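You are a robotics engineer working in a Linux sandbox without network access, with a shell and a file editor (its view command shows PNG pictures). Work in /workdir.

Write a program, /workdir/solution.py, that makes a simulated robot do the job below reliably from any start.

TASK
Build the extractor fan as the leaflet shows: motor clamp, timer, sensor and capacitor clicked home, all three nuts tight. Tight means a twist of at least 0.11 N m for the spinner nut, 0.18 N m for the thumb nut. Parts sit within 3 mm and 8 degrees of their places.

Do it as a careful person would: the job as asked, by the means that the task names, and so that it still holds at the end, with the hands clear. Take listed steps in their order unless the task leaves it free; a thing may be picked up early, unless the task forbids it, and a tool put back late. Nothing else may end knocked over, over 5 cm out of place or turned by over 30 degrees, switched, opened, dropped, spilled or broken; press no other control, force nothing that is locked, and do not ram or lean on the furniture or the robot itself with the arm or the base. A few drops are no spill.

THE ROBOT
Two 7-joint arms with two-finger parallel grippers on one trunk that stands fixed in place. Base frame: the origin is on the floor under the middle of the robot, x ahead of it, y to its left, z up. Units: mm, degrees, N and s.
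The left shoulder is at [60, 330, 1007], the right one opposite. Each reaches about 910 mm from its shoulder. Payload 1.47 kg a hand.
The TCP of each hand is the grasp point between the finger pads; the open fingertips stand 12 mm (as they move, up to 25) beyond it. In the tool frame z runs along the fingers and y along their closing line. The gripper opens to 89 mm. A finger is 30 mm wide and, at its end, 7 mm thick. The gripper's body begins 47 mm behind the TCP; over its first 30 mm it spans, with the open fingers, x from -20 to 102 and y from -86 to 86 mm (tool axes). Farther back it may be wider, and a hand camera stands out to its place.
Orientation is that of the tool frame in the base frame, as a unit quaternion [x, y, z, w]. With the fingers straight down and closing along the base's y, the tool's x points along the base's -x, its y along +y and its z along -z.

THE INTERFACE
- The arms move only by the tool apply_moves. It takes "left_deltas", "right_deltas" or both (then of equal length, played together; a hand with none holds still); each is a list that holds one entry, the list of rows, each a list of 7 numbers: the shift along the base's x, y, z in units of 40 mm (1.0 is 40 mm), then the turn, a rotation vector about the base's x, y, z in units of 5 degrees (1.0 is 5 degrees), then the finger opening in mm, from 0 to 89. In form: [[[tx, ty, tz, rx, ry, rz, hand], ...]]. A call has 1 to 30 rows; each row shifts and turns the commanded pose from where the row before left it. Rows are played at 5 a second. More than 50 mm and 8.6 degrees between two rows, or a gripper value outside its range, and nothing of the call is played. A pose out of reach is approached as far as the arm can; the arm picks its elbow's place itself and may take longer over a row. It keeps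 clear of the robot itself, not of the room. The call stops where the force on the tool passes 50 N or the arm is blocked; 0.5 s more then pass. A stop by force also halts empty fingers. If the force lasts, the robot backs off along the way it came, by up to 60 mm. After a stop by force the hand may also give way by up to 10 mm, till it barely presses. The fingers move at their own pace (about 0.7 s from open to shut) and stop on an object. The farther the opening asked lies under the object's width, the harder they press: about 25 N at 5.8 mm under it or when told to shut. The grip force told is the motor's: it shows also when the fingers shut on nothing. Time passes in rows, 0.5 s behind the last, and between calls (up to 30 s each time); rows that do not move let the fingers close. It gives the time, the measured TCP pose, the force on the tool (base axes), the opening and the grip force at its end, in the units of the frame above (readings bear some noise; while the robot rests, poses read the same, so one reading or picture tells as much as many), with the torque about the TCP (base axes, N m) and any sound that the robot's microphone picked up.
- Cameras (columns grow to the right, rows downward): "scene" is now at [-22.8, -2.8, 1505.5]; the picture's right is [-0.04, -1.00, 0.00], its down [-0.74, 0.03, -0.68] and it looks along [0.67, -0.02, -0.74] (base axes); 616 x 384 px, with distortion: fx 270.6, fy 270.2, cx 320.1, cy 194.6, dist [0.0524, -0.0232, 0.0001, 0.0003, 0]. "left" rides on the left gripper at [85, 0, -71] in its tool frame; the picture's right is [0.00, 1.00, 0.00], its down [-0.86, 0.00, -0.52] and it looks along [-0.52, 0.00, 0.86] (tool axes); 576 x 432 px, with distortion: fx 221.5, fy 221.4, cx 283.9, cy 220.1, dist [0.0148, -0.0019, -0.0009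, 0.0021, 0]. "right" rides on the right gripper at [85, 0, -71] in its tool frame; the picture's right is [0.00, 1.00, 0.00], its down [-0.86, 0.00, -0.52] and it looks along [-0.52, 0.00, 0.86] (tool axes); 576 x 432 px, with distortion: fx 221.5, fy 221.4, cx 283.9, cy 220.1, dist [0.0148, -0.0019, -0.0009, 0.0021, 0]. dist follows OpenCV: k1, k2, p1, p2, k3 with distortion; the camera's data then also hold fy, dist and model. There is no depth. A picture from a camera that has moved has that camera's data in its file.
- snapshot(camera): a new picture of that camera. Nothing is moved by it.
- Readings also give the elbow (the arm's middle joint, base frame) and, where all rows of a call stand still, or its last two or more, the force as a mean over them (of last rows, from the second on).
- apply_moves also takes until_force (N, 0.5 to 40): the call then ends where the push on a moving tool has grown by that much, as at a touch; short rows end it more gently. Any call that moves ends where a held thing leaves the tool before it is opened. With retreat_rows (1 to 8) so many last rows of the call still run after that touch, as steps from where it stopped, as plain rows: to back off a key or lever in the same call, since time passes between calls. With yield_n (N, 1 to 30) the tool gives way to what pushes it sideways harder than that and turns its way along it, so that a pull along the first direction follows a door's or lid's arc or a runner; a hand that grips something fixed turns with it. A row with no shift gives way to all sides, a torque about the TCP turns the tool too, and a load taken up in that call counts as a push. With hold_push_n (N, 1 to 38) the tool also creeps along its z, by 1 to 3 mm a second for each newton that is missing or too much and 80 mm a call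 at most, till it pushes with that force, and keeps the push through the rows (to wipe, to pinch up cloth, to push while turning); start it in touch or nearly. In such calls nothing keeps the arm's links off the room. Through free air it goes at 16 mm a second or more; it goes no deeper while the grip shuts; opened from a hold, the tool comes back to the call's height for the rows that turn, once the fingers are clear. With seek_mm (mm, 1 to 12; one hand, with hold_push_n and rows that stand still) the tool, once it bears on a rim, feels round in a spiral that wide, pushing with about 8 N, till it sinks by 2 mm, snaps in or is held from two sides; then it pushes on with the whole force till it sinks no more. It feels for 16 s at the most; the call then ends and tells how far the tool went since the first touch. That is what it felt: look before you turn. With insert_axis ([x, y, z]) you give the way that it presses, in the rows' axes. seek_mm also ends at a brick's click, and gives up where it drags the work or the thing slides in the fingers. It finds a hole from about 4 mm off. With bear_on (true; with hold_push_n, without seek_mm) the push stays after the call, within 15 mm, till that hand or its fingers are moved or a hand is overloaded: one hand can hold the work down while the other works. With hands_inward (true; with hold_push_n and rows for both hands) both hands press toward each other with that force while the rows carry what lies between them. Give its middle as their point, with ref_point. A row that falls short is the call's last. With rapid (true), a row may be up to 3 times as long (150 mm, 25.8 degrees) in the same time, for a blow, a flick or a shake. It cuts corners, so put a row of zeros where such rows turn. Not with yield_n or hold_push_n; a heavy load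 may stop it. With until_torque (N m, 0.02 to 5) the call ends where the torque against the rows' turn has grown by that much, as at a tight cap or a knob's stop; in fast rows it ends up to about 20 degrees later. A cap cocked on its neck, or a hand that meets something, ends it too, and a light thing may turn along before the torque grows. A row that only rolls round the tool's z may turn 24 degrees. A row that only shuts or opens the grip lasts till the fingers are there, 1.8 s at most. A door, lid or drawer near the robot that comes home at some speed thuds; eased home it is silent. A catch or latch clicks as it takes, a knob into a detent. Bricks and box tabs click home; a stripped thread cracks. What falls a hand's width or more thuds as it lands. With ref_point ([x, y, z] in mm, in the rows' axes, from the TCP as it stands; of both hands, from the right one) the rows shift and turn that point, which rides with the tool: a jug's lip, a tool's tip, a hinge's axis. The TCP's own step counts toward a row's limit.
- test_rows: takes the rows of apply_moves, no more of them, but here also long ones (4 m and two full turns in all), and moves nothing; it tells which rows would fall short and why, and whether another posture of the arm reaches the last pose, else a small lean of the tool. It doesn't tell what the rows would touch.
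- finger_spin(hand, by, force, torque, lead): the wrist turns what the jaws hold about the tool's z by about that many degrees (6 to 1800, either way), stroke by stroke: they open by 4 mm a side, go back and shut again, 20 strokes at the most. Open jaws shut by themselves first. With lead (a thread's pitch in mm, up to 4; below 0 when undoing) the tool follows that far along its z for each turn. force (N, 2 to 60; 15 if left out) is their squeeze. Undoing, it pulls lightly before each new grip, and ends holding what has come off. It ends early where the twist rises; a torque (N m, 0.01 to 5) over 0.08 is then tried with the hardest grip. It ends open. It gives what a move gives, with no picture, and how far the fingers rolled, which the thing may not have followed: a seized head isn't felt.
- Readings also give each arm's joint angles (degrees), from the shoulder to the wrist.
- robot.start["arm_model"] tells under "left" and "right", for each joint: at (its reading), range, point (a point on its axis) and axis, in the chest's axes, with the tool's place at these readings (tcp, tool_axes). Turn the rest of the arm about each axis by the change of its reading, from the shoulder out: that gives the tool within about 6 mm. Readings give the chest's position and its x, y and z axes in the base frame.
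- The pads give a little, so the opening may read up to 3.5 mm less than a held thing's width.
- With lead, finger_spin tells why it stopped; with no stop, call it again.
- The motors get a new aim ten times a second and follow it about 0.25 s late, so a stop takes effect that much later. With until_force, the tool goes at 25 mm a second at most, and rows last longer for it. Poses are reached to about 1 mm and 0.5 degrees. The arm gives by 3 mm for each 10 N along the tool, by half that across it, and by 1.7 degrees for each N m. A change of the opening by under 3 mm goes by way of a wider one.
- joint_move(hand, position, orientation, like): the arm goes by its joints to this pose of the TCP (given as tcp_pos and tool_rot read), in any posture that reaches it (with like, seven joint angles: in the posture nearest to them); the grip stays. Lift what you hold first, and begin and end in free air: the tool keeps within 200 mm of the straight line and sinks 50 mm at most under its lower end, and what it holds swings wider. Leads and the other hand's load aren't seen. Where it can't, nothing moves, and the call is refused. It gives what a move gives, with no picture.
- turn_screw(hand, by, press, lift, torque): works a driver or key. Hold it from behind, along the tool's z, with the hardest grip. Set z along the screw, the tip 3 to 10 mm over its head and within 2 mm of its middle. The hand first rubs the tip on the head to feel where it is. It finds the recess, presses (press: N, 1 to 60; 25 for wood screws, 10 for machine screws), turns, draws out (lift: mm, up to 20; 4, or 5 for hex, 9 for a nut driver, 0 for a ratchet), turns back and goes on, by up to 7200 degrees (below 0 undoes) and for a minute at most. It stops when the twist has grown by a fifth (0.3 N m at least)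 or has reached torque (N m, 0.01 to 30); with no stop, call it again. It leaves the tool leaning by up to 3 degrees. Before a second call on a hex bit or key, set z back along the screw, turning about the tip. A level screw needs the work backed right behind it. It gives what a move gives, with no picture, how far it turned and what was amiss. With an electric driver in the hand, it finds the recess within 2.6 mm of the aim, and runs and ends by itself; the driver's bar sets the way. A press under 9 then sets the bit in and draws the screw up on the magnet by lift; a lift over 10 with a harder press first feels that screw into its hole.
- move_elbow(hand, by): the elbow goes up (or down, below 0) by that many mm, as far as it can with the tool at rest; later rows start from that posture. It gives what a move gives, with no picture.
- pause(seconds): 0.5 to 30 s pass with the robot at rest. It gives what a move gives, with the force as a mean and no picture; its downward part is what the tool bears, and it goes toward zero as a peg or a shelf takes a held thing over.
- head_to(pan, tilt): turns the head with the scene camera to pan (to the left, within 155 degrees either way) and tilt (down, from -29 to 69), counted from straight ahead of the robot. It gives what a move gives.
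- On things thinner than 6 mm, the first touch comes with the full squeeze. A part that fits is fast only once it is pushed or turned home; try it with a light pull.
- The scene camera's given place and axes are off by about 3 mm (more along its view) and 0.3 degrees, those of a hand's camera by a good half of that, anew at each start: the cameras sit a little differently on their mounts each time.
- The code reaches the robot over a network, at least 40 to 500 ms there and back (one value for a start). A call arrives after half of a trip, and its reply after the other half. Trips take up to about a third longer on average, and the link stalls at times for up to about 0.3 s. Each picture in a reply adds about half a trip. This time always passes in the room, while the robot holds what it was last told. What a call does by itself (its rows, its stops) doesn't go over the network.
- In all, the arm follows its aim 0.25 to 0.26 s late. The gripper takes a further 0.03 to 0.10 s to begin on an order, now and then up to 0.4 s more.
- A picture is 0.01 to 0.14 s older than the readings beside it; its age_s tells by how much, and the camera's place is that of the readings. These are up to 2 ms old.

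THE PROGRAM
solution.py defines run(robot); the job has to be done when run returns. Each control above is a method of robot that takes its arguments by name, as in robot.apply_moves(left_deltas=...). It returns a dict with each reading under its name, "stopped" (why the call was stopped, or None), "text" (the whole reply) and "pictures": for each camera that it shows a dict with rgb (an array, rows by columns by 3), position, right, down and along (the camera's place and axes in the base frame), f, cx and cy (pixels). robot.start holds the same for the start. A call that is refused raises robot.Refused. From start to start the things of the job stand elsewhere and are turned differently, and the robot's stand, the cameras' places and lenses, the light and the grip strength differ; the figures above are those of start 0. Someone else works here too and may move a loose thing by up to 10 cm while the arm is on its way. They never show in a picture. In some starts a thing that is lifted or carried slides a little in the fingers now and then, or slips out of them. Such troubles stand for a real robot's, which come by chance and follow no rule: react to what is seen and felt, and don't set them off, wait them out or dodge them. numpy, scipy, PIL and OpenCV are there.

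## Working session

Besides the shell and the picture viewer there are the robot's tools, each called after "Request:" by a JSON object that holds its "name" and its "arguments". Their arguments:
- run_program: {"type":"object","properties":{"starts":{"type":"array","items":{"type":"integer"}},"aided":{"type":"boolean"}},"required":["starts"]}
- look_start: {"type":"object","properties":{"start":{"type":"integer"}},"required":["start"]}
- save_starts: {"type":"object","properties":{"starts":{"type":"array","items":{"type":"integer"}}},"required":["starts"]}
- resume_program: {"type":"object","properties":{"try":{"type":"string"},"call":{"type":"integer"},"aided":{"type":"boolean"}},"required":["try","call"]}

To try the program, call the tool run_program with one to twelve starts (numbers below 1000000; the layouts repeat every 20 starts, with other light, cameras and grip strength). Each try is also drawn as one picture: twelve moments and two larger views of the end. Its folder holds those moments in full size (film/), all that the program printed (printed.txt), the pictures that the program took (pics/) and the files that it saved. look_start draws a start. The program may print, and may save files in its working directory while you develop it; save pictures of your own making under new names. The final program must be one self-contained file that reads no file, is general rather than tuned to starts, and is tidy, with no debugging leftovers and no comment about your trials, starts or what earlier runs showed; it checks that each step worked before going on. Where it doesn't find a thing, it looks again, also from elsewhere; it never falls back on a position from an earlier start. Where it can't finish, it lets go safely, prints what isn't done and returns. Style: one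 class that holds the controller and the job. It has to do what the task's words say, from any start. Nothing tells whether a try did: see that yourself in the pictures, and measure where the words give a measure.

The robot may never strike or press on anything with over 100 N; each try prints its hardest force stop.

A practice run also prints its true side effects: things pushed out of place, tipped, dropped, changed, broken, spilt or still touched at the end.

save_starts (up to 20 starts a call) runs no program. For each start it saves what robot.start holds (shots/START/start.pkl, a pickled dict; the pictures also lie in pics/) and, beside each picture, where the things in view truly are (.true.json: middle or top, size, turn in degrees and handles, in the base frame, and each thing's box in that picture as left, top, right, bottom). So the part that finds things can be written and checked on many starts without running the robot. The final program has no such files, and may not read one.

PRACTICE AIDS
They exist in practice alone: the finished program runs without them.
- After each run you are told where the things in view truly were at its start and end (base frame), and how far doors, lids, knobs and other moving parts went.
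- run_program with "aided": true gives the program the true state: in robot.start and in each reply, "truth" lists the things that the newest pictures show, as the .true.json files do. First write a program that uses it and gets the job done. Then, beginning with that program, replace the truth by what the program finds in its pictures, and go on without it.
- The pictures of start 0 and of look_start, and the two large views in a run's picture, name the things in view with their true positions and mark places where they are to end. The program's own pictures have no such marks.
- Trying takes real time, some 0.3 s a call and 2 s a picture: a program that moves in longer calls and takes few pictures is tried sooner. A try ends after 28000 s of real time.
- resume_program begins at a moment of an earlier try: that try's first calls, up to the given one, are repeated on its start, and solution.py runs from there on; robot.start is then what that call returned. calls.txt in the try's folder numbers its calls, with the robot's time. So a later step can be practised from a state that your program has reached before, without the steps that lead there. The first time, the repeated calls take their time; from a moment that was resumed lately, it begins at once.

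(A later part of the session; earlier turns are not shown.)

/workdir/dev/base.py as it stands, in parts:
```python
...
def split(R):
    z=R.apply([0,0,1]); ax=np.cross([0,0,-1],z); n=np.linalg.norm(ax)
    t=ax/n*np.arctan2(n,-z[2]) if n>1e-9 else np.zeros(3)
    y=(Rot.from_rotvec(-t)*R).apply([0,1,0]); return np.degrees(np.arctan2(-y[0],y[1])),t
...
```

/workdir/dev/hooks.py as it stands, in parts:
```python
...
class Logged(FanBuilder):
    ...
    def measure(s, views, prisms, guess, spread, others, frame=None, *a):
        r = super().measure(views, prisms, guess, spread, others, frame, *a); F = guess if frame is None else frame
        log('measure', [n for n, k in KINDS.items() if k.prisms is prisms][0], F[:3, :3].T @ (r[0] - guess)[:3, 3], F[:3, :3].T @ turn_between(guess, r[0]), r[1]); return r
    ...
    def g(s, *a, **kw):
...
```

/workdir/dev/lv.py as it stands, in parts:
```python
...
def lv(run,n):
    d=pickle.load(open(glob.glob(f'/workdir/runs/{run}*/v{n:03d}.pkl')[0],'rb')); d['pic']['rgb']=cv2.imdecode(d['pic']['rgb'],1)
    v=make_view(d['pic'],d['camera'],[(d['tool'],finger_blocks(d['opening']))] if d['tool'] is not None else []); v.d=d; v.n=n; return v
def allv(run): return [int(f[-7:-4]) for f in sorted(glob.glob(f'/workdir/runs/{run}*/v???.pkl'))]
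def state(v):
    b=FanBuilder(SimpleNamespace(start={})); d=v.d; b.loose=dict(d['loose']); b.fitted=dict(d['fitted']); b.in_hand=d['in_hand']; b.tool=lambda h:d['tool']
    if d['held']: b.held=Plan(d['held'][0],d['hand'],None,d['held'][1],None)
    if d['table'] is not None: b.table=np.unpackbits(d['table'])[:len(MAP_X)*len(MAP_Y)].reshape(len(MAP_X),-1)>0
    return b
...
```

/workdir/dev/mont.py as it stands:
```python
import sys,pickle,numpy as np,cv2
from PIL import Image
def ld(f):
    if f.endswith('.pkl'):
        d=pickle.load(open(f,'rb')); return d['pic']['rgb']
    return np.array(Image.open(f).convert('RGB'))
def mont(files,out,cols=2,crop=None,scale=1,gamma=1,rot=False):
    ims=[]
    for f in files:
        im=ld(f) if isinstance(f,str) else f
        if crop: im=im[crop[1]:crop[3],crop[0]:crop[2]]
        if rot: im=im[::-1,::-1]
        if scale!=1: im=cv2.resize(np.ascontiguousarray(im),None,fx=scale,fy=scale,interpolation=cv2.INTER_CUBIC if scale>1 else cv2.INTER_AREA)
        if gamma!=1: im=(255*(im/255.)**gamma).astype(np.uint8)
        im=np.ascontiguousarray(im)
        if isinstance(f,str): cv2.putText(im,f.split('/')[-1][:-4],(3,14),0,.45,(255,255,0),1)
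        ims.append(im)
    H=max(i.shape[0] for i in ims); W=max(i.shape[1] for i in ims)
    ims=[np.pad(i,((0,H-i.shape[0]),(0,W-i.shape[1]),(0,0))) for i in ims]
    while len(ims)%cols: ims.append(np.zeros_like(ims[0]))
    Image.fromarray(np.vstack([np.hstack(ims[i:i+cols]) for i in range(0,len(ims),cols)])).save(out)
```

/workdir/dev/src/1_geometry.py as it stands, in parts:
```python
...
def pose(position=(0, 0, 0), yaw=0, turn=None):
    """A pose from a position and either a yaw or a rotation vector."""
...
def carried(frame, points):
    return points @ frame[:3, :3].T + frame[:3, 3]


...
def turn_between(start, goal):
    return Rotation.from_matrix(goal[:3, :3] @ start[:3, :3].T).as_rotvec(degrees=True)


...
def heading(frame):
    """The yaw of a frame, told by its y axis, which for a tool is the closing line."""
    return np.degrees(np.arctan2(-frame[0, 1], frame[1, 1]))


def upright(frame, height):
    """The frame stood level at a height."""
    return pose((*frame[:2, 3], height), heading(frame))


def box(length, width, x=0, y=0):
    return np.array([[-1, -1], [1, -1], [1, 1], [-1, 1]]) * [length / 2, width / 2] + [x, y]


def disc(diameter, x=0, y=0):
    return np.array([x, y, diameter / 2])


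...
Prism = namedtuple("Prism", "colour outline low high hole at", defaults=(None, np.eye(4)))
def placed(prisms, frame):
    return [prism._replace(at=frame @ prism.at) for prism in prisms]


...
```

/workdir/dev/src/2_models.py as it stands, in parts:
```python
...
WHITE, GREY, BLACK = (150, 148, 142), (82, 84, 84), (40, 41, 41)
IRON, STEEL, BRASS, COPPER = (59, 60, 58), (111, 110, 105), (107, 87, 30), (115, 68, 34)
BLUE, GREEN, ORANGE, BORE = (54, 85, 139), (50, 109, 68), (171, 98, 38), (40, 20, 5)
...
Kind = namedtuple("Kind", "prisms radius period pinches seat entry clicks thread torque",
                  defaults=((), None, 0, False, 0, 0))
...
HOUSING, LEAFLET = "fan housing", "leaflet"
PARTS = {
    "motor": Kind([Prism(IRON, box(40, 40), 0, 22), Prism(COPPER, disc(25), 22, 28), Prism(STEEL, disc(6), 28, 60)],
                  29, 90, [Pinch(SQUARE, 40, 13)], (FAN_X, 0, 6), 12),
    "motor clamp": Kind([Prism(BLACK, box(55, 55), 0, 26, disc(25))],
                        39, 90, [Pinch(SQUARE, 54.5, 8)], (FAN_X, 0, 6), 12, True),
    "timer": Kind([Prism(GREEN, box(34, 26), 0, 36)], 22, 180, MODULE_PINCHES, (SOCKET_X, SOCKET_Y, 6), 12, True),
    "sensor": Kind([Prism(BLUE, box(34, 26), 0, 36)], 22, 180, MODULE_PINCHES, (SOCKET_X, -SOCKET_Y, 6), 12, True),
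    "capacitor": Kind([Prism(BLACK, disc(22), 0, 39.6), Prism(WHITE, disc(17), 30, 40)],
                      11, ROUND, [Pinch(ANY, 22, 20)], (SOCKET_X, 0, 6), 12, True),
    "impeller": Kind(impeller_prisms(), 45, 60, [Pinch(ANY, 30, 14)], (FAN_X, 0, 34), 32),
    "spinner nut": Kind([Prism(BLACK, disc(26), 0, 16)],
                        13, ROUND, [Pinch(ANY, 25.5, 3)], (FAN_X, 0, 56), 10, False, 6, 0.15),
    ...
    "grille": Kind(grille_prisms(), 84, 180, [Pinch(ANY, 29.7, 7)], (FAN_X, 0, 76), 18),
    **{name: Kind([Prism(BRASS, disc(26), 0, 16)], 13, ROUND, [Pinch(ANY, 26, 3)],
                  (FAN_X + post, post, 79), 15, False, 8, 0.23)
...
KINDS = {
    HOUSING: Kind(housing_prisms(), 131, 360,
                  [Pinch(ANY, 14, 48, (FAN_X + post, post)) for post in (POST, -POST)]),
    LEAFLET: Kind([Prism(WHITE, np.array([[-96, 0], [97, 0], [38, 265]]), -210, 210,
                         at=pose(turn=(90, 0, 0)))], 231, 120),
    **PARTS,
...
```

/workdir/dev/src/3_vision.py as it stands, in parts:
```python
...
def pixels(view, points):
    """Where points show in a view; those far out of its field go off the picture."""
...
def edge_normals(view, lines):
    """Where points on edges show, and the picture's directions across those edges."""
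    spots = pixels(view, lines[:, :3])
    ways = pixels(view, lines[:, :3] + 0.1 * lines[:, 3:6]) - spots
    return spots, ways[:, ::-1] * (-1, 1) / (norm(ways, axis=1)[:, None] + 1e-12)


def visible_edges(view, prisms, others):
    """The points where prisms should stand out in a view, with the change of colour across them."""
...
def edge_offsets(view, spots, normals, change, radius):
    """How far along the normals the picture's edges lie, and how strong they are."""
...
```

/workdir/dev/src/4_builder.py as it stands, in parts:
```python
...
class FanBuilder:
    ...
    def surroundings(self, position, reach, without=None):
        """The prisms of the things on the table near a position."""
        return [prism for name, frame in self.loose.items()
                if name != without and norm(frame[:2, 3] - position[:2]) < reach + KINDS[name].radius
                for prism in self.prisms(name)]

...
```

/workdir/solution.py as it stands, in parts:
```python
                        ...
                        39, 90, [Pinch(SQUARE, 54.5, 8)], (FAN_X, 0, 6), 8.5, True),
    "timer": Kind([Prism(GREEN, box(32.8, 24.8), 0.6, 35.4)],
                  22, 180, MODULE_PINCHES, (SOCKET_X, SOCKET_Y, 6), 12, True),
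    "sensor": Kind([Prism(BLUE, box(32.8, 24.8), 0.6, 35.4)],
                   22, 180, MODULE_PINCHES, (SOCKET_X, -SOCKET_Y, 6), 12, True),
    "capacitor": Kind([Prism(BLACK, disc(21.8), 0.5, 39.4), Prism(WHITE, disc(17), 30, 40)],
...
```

View /workdir/dev/t.png

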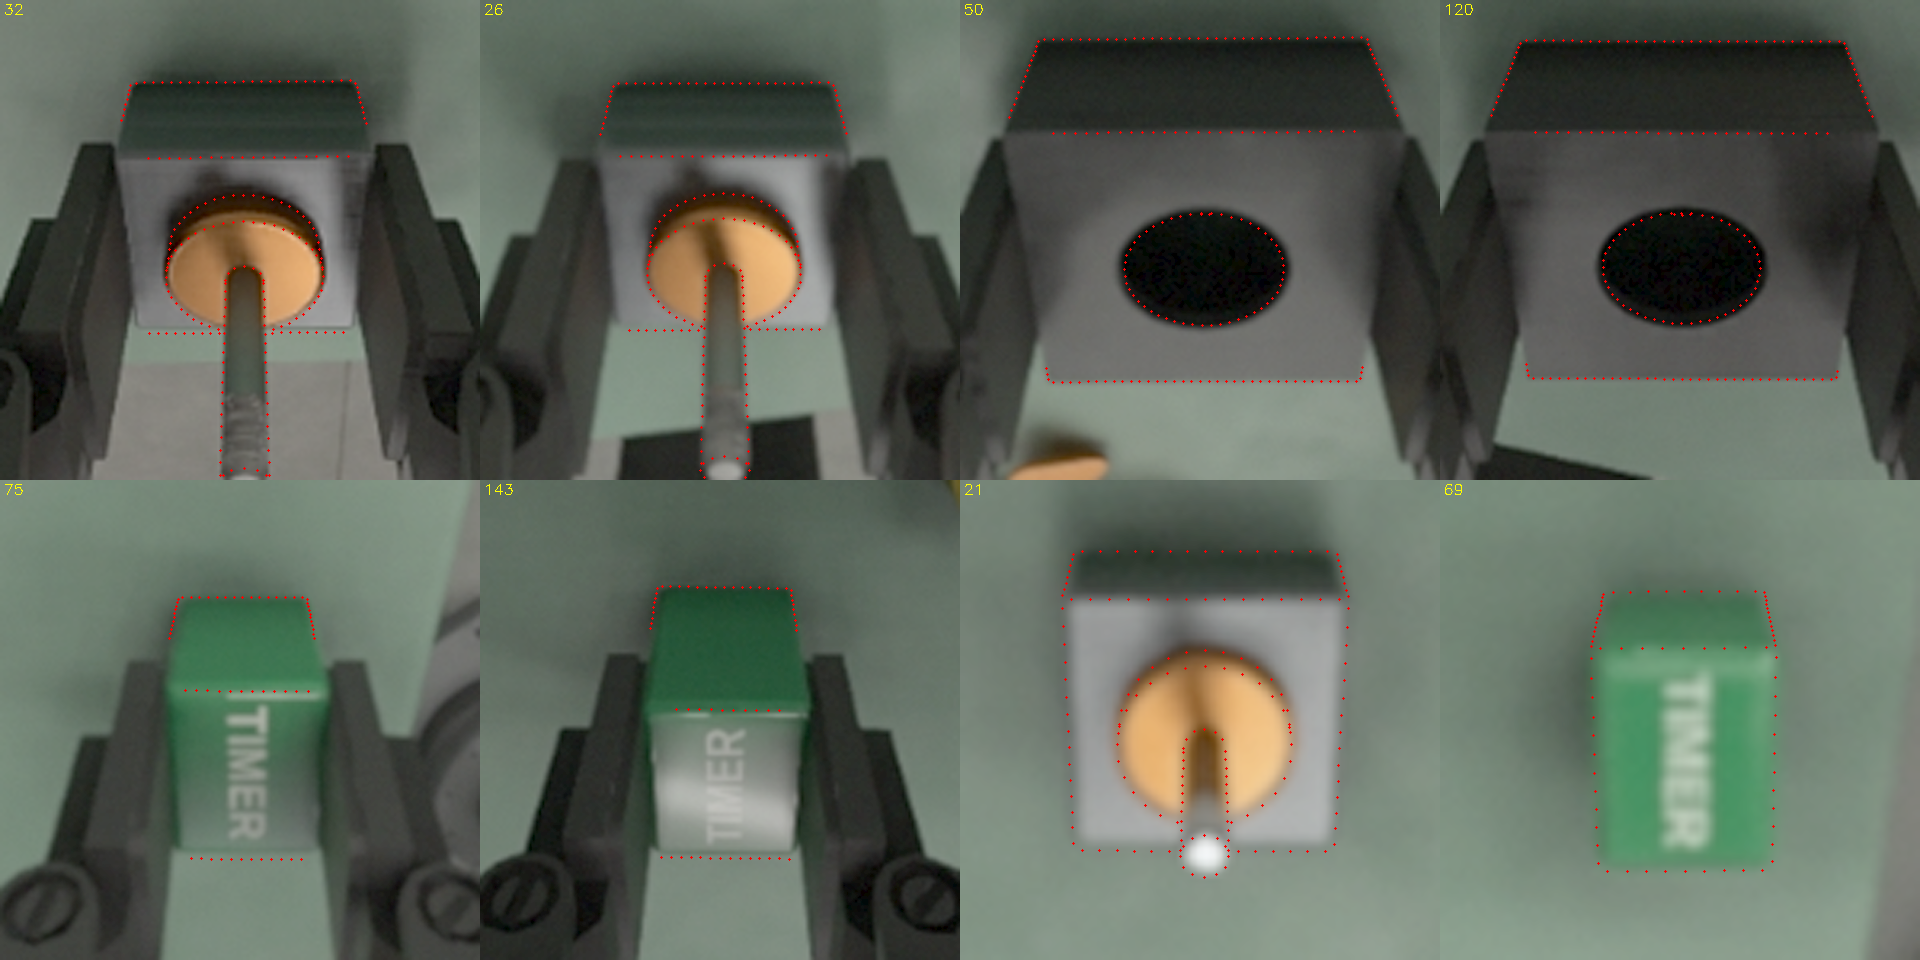

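```bash
cd /workdir/dev; python3 - <<'E'
s=open('src/2_models.py').read()
s=s.replace('''Kind([Prism(IRON, box(40, 40), 0, 22), Prism(COPPER, disc(25), 22, 28), Prism(STEEL, disc(6), 28, 60)],
''','''Kind([Prism(IRON, box(39.2, 39.2), 0.4, 21.6), Prism(COPPER, disc(25), 22, 27.5),
                   Prism(STEEL, disc(5.8), 28, 59.6)],
''').replace("0, 26, disc(25))","0, 26, disc(26))")
s=s.replace('''Kind([Prism(GREEN, box(34, 26), 0, 36)], 22''','''Kind([Prism(GREEN, box(32.8, 24.8), 0.6, 35.4)],
                  22''').replace('''Kind([Prism(BLUE, box(34, 26), 0, 36)], 22''','''Kind([Prism(BLUE, box(32.8, 24.8), 0.6, 35.4)],
                   22''')
s=s.replace("Prism(BLACK, disc(22), 0, 39.6)","Prism(BLACK, disc(21.8), 0.4, 39.5)").replace("Prism(BLACK, disc(26), 0, 16)","Prism(BLACK, disc(25.8), 0.5, 15.5)").replace("Prism(BRASS, disc(26), 0, 16)","Prism(BRASS, disc(26), 0.5, 15.5)")
open('src/2_models.py','w').write(s)
E
cd /workdir; cat > /tmp/a.py <<'E'
exec(open('/workdir/dev/lv.py').read().split("if __name__")[0])
TN={'motor':'fan motor','timer':'timer module','motor clamp':'motor clamp'}
for run in ('011_start41','011_start42'):
  prev=None; last=None
  for n in allv(run)[:75]:
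    v=lv(run,n); d=v.d; lev=.3 if d['hand']=='left' else 2.3 if '41' in run else 2
    v.camera[2,3]+=lev; d['tool'][2,3]+=lev; T=d['tool']; b=state(v)
    if d['in_hand'] is None or d['held'][0] not in TN: last=None; prev=v; continue
    name=d['held'][0]; P=KINDS[name].prisms
    if last is None:
        Tp=prev.d['tool']; g=upright(Tp@d['in_hand'],740); Fr=pose(g[:3,3],heading(Tp))
        F,a=b.measure([prev],P,g,(2,.15,0,0,0,0),[],Fr,(5,3,2,1.5)); IH=inv(Tp)@F; print('--',run,name,(Fr[:3,:3].T@(F-g)[:3,3]).round(1),round(a,2)); k=0
        G,a=b.measure([prev],P,F,(0,0,3,0,2,0),[],pose(Tp[:3,3],heading(Tp)),(5,3,2,1.5)); print('    ref',(Fr[:3,:3].T@(G-F)[:3,3]).round(1),(Fr[:3,:3].T@turn_between(F,G)).round(1),round(a,2))
    k+=1; last=1
    t=[t for t in d['truth'] if t['name']==TN[name]][0]
    if not(k<4 or k%4==0): continue
    b.loose[HOUSING]=b.loose[HOUSING]; F=T@IH; Fr=pose(T[:3,3],heading(T)); O=b.surroundings(T[:3,3],200); out=''
    for sp in ((0,0,3,0,0,0),(0,0,3,0,2,0),(1,0,3,0,2,0)):
        G,a=b.measure([v],P,F,sp,O,Fr,(8,5,3,2,1.5)); out+=' | %4.1f %4.1f p%4.1f %.2f'%(*(Fr[:3,:3].T@(G-F)[:3,3])[::2],(Fr[:3,:3].T@turn_between(F,G))[1],a)
    print(n,'true dz %4.1f'%(t['foot_top_z'][0]-F[2,3]),'tilt',t['tilt'],out)
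E
python3 /tmp/a.py
```

```text
-- 011_start41 motor [ 1.5 -0.   0. ] 0.56
    ref [-1.  -0.   1.1] [0.  1.4 0. ] 0.66
29 true dz -0.6 tilt 0  |  0.0  1.0 p-0.0 0.58 | -0.8  1.5 p 1.2 0.68 | -0.3  0.1 p 2.1 0.63
32 true dz  0.2 tilt 0  |  0.0  0.8 p-0.0 0.54 | -1.1  1.6 p 1.6 0.64 | -0.9  1.4 p 1.5 0.62
-- 011_start41 motor clamp [ 1.2 -0.   0. ] 0.78
    ref [ 0.3 -0.  -0.1] [-0.  -0.6  0. ] 0.81
53 true dz -0.6 tilt 0  |  0.0  0.4 p 0.0 0.57 |  0.3  0.1 p-0.6 0.67 |  0.3  0.1 p-0.6 0.66
56 true dz -0.5 tilt 0  |  0.0  0.3 p 0.0 0.73 | -0.1  0.4 p 0.2 0.71 | -0.3  0.5 p 1.4 0.69
-- 011_start41 timer [ 1.8 -0.   0. ] 0.6
    ref [-0.9 -0.   0.5] [-0.   1.1  0. ] 0.81
78 true dz  0.3 tilt 0  |  0.0 -0.4 p-0.0 0.79 | -0.7  0.2 p 0.8 0.88 | -0.6  0.1 p 0.9 0.86
81 true dz  0.0 tilt 0  |  0.0  0.2 p 0.0 0.54 | -4.1  2.8 p 4.8 0.49 | -3.7  2.5 p 4.5 0.55
90 true dz  0.3 tilt 0  | -0.0  0.2 p 0.0 0.56 | -4.0  2.7 p 4.7 0.57 | -3.9  2.6 p 4.7 0.57
99 true dz -0.3 tilt 0  |  0.0  0.2 p 0.0 0.54 | -3.1  2.3 p 3.7 0.58 | -2.6  1.7 p 3.8 0.47
135 true dz -0.5 tilt 0  | -0.0  0.3 p-0.0 0.48 | -2.6  2.0 p 3.1 0.48 | -2.9  2.0 p 4.0 0.40
171 true dz -0.5 tilt 0  |  0.0  0.2 p 0.0 0.58 | -2.5  2.0 p 2.9 0.36 | -1.5  1.1 p 2.7 0.51
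205 true dz -0.1 tilt 0  |  0.0  0.0 p 0.0 0.84 | -1.0  0.8 p 1.2 0.93 | -1.2  0.7 p 2.8 0.80
-- 011_start41 timer [1.6 0.  0. ] 0.61
    ref [-0.5  0.   0.5] [ 0.   0.6 -0. ] 0.64
218 true dz  0.2 tilt 0  | -0.0  0.2 p-0.0 0.89 | -0.3  0.5 p 0.4 0.88 | -0.4  0.5 p 0.4 0.86
221 true dz  0.3 tilt 0  |  0.0  0.2 p 0.0 0.37 | -0.4  0.7 p 0.5 0.39 | -0.5  0.7 p 0.6 0.41
228 true dz -0.4 tilt 0  |  0.0  0.6 p 0.0 0.30 | -1.5  1.6 p 1.8 0.53 | -1.6  1.7 p 2.0 0.47
237 true dz  0.1 tilt 0  | -0.0  0.5 p-0.0 0.30 | -1.1  1.3 p 1.3 0.37 | -1.2  1.5 p 1.4 0.40
260 true dz  0.6 tilt 0  |  0.0  0.8 p 0.0 0.39 | -1.2  1.5 p 1.5 0.35 | -6.6  5.2 p 6.4 0.36
290 true dz -3.6 tilt 2  | -0.0 -2.4 p 0.0 0.40 | -2.8 -0.7 p 3.4 0.47 | -3.3 -0.1 p 3.1 0.58
323 true dz -3.9 tilt 2  |  0.0 -3.5 p 0.0 0.63 | -1.2 -2.7 p 1.5 0.85 | -1.3 -2.5 p 1.5 0.83
-- 011_start41 timer [ 2. -0.  0.] 0.56
    ref [-0.2 -0.   0.2] [-0.   0.2 -0. ] 0.56
337 true dz  0.4 tilt 0  | -0.0  0.2 p 0.0 0.85 | -0.1  0.3 p 0.2 0.85 | -0.2  0.4 p 0.3 0.83
340 true dz -0.3 tilt 0  |  0.0  0.5 p 0.0 0.42 | -3.6  3.0 p 4.3 0.39 | -2.9  2.4 p 4.3 0.40
344 true dz  0.3 tilt 0  |  0.0  0.4 p 0.0 0.33 | -3.1  2.8 p 3.7 0.42 | -3.2  2.9 p 4.2 0.44
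351 true dz -0.2 tilt 0  |  0.0  0.7 p-0.0 0.27 | -2.7  3.1 p 3.3 0.23 | -6.2  5.1 p 6.7 0.39
384 true dz -0.4 tilt 0  |  0.0  0.6 p 0.0 0.34 | -2.9  3.3 p 3.4 0.29 | -5.1  4.2 p 6.1 0.38
416 true dz -0.2 tilt 0  |  0.0  0.7 p-0.0 0.36 | -2.6  3.1 p 3.1 0.25 | -7.8  6.2 p 7.9 0.62
449 true dz  0.1 tilt 1  |  0.0  0.1 p 0.0 0.85 | -0.3  0.5 p 0.4 0.85 | -0.4  0.5 p 1.3 0.81
-- 011_start41 timer [ 1.5 -0.   0. ] 0.37
    ref [-0.4  0.   1.1] [-0.   0.5 -0. ] 0.37
462 true dz  0.1 tilt 0  |  0.0  2.3 p 0.0 0.53 | -0.7  3.2 p 0.8 0.67 |  0.1  1.6 p 1.6 0.82
465 true dz  0.5 tilt 0  |  0.0  2.5 p-0.0 0.33 | -0.7  3.2 p 0.9 0.57 | -0.2  1.9 p 1.6 0.65
474 true dz  0.3 tilt 0  |  0.0  3.2 p-0.0 0.53 | -0.6  3.2 p 0.7 0.49 | -1.4  2.4 p 2.5 0.45
480 true dz  0.3 tilt 0  |  0.0  3.2 p 0.0 0.56 | -0.6  3.2 p 0.8 0.52 | -1.6  2.5 p 2.6 0.49
-- 011_start42 motor [ 0.8 -0.   0. ] 0.58
    ref [-0.9 -0.   0.7] [0.  1.4 0. ] 0.75
35 true dz -2.3 tilt 0  |  0.0 -1.9 p 0.0 0.57 | -1.3 -1.5 p 2.1 0.65 | -1.1 -2.5 p 2.8 0.64
38 true dz -2.5 tilt 0  |  0.0 -2.1 p 0.0 0.52 | -0.9 -1.4 p 1.4 0.60 | -1.2 -1.1 p 1.4 0.59
47 true dz -2.1 tilt 0  |  0.0 -2.0 p 0.0 0.54 | -0.9 -1.4 p 1.4 0.64 | -1.2 -1.0 p 1.4 0.63
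56 true dz -2.7 tilt 0  | -0.0 -2.0 p 0.0 0.57 | -0.9 -1.3 p 1.4 0.64 | -1.2 -1.0 p 1.4 0.64
81 true dz -2.4 tilt 0  |  0.0 -2.0 p 0.0 0.51 | -0.9 -1.3 p 1.5 0.63 | -1.4 -0.9 p 1.5 0.64
-- 011_start42 motor clamp [ 1.1 -0.   0. ] 0.69
    ref [ 0.3 -0.  -0.2] [ 0.  -0.5  0. ] 0.68
123 true dz  0.1 tilt 0  |  0.0  0.2 p 0.0 0.70 |  0.2 -0.0 p-0.4 0.66 |  0.0  0.2 p-0.3 0.68
126 true dz  0.3 tilt 0  | -0.0  0.1 p 0.0 0.71 |  0.3 -0.2 p-0.5 0.68 |  0.3 -0.2 p-0.5 0.67
-- 011_start42 timer [1.1 0.  0. ] 0.76
    ref [-1.2 -0.   1.5] [0.  1.5 0. ] 0.77
146 true dz  0.6 tilt 0  |  0.0  0.2 p 0.0 0.80 | -1.3  2.1 p 1.6 0.95 | -1.0  1.5 p 2.0 0.82
149 true dz  0.1 tilt 0  | -0.0  0.5 p 0.0 0.73 | -1.4  2.3 p 1.8 0.71 | -1.0  1.5 p 2.1 0.75
154 true dz -0.2 tilt 0  |  0.0  0.6 p 0.0 0.69 | -1.4  2.3 p 1.8 0.70 | -0.9  1.4 p 2.1 0.75
158 true dz  0.7 tilt 0  | -0.0  0.6 p 0.0 0.69 | -1.4  2.3 p 1.8 0.76 | -1.0  1.5 p 2.1 0.76
182 true dz -0.5 tilt 0  |  0.0  0.6 p-0.0 0.76 | -1.4  2.3 p 1.8 0.75 | -1.0  1.5 p 2.1 0.78
211 true dz -0.7 tilt 3  |  0.0 -0.6 p-0.0 0.56 | -0.9  0.3 p 1.1 0.40 | -0.9  0.4 p 0.9 0.40
242 true dz -0.4 tilt 3  |  0.0 -1.2 p 0.0 0.77 | -0.7 -0.2 p 0.9 0.89 | -1.1  0.6 p 0.6 0.85
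-- 011_start42 timer [1.2 0.  0. ] 0.75
    ref [-1.7 -0.   2.2] [-0.   2.2 -0. ] 0.89
255 true dz -0.3 tilt 0  |  0.0  0.1 p-0.0 0.76 | -1.7  2.2 p 2.1 0.98 | -1.4  1.8 p 2.3 0.96
258 true dz -0.2 tilt 0  |  0.0  0.4 p 0.0 0.69 | -1.6  2.3 p 2.0 0.70 | -1.2  1.5 p 2.3 0.74
262 true dz  0.4 tilt 0  |  0.0  0.4 p-0.0 0.77 | -1.6  2.3 p 2.0 0.74 | -1.2  1.5 p 2.4 0.78
266 true dz  0.3 tilt 0  |  0.0  0.4 p-0.0 0.69 | -1.7  2.2 p 2.1 0.70 | -1.3  1.6 p 2.4 0.77
291 true dz  0.3 tilt 1  |  0.0  0.4 p 0.0 0.72 | -1.6  2.2 p 2.1 0.80 | -1.2  1.4 p 2.4 0.82
325 true dz  0.2 tilt 1  |  0.0  0.5 p 0.0 0.71 | -1.5  2.3 p 2.0 0.78 | -1.0  1.3 p 2.3 0.79
363 true dz  0.3 tilt 0  |  0.0  1.7 p 0.0 0.54 | -1.6  2.2 p 2.0 0.96 | -1.8  2.7 p 1.7 0.93
-- 011_start42 timer [ 1. -0.  0.] 0.8
    ref [-1.   0.   1.1] [0.  1.2 0. ] 0.72
377 true dz  0.1 tilt 1  |  0.0  0.3 p 0.0 0.76 | -2.2  2.9 p 2.7 0.91 | -1.7  2.1 p 3.1 0.77
380 true dz  0.3 tilt 1  |  0.0  0.9 p 0.0 0.73 | -1.9  3.1 p 2.3 0.58 | -1.3  1.9 p 2.9 0.70
389 true dz  0.1 tilt 1  | -0.0  0.9 p-0.0 0.67 | -1.9  3.1 p 2.4 0.67 | -1.3  1.8 p 2.9 0.75
394 true dz  0.6 tilt 1  |  0.0  0.9 p 0.0 0.67 | -1.8  3.1 p 2.3 0.61 | -1.2  1.8 p 2.8 0.73
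424 true dz  0.3 tilt 1  |  0.0  1.0 p-0.0 0.70 | -2.0  3.1 p 2.5 0.66 | -1.4  1.9 p 3.0 0.78
448 true dz  0.0 tilt 1  |  0.0  1.0 p 0.0 0.75 | -1.9  3.1 p 2.4 0.61 | -1.3  1.9 p 2.9 0.80
```

```bash
cd /workdir; cat > dev/res.py <<'E'
exec(open('/workdir/dev/lv.py').read().split("if __name__")[0])
def resid(v,P,F,O=[],axis=None):
    """mean offset (mm, outward from the part's middle) of each group of edge points"""
    L,ch=visible_edges(v,placed(P,F),O); s,nn=edge_normals(v,L)
    nn*=np.sign(((pixels(v,L[:,:3]+.1*L[:,6:])-s)*nn).sum(1))[:,None]
    off,st=edge_offsets(v,s,nn,ch,3); mm=norm(L[:,:3]-v.eye,axis=1)/v.lens['f']*.85
    Fr=pose(F[:3,3],heading(v.d['tool'])); loc=carried(inv(Fr),L[:,:3]); G={}
    for q,o,t,m,n2 in zip(loc,off,st,mm,nn):
        if t<3: continue
        if abs(n2[1])>.75: key=('down',round(q[2]) ,'F' if q[0]<0 else 'B'); val=o*np.sign(n2[1])*m
        elif abs(n2[0])>.85: key=('wide',round(abs(q[1])),''); val=o*np.sign(n2[0])*np.sign(pixels(v,carried(Fr,q[None]))[0,0]-pixels(v,carried(Fr,q[None]*(1,0,1)))[0,0])*m
        else: continue
        G.setdefault(key,[]).append(val)
    return ' '.join('%s%d%s:%.2f'%(k[0][0],k[1],k[2],np.median(x)) for k,x in sorted(G.items()) if len(x)>4)
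E
cat > /tmp/a.py <<'E'
exec(open('/workdir/dev/res.py').read())
for run,n,name,lev in (('011_start42',32,'motor',.3),('011_start42',16,'motor',.3),('011_start41',26,'motor',2.3),('011_start41',21,'motor',2.3),('011_start42',12,'motor',.3),('011_start41',50,'motor clamp',2.3),('011_start42',120,'motor clamp',2),*[('011_start41',n,'timer',2.3) for n in (75,215,334,459,69)],*[('011_start42',n,'timer',2) for n in (143,252,374,490,139)]):
    v=lv(run,n); v.camera[2,3]+=lev; b=state(v); T=v.d['tool']
    H=b.loose[name]; P=KINDS[name].prisms; Fr=pose(H[:3,3],heading(T))
    F,a=b.measure([v],P,H,(3,3,0,0,0,3),[],Fr,(8,5,3,2,1.5)); print(n,name,(inv(upright(T,740))@F)[:2,3].round(2),'%.2f'%a,resid(v,P,F))
E
python3 /tmp/a.py
```

```text
32 motor [0.88 0.  ] 0.59 d0F:-0.18 d22B:0.16 d22F:0.27 d28B:-0.29 d28F:0.18 w3:0.05 w12:-0.37 w19:0.37 w20:0.08
16 motor [0.87 0.01] 0.68 d0F:-0.09 d22B:0.36 d22F:0.07 d28B:-0.19 d28F:0.32 w3:0.04 w12:-0.34 w20:0.14
26 motor [0.43 0.01] 0.57 d0F:-0.15 d22B:-0.50 d22F:-0.00 d28B:0.08 d28F:0.45 w3:0.00 w12:0.15 w20:0.10
21 motor [0.2  0.35] 0.54 d0F:-0.31 d22B:1.67 d22F:0.19 d28B:-0.79 d28F:0.10 w3:-0.13 w12:-0.83 w20:1.39
12 motor [1.99 1.58] 0.65 d0F:-0.35 d22B:0.62 d22F:0.22 d28B:-0.61 d28F:0.25 w3:0.04 w11:-0.59 w12:-0.67 w19:0.56 w20:1.10
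50 motor clamp [1.06 0.07] 0.77 d0B:-1.12 d0F:0.19 d26B:0.09 d26F:-0.23 w12:0.53 w13:0.48 w27:0.12 w28:0.06
120 motor clamp [0.97 0.  ] 0.69 d0B:-1.29 d0F:0.11 d26B:0.07 d26F:-0.20 w13:0.58 w27:0.14 w28:0.15
75 timer [-0.36 -0.44] 0.64 d1F:-0.47 d35B:0.16 d35F:0.08 w12:0.42 w13:0.04
215 timer [-0.57  0.05] 0.61 d1F:-0.36 d35B:0.12 d35F:0.98 w12:0.03 w13:0.15
334 timer [-1.5   0.15] 0.58 d1F:-0.77 d35B:-0.00 d35F:0.65 w12:0.01 w13:0.09
459 timer [ 2.76 -0.18] 0.51 d1F:-0.39 d35B:-0.58 d35F:1.19 w12:0.12
69 timer [-6.6  -0.46] 0.86 d1F:-0.68 d35B:0.37 d35F:-0.32 w12:0.07 w13:0.44
143 timer [ 1.34 -0.09] 0.76 d1F:0.02 d35B:0.06 d35F:0.96 w12:0.28 w13:0.06
252 timer [2.33 0.52] 0.38 d1F:-1.11 d35B:-0.07 d35F:0.42 w13:0.03
374 timer [1.63 0.17] 0.80 d1F:-0.05 d35B:0.21 d35F:-0.27 w12:0.00
490 timer [1.62 0.31] 0.63 d1F:0.10 d35B:-0.05 d35F:-0.59 w12:0.02 w13:0.89
139 timer [ 0.04 -6.68] 0.86 d1F:-0.16 d35B:0.30 d35F:0.01 w12:0.15
```

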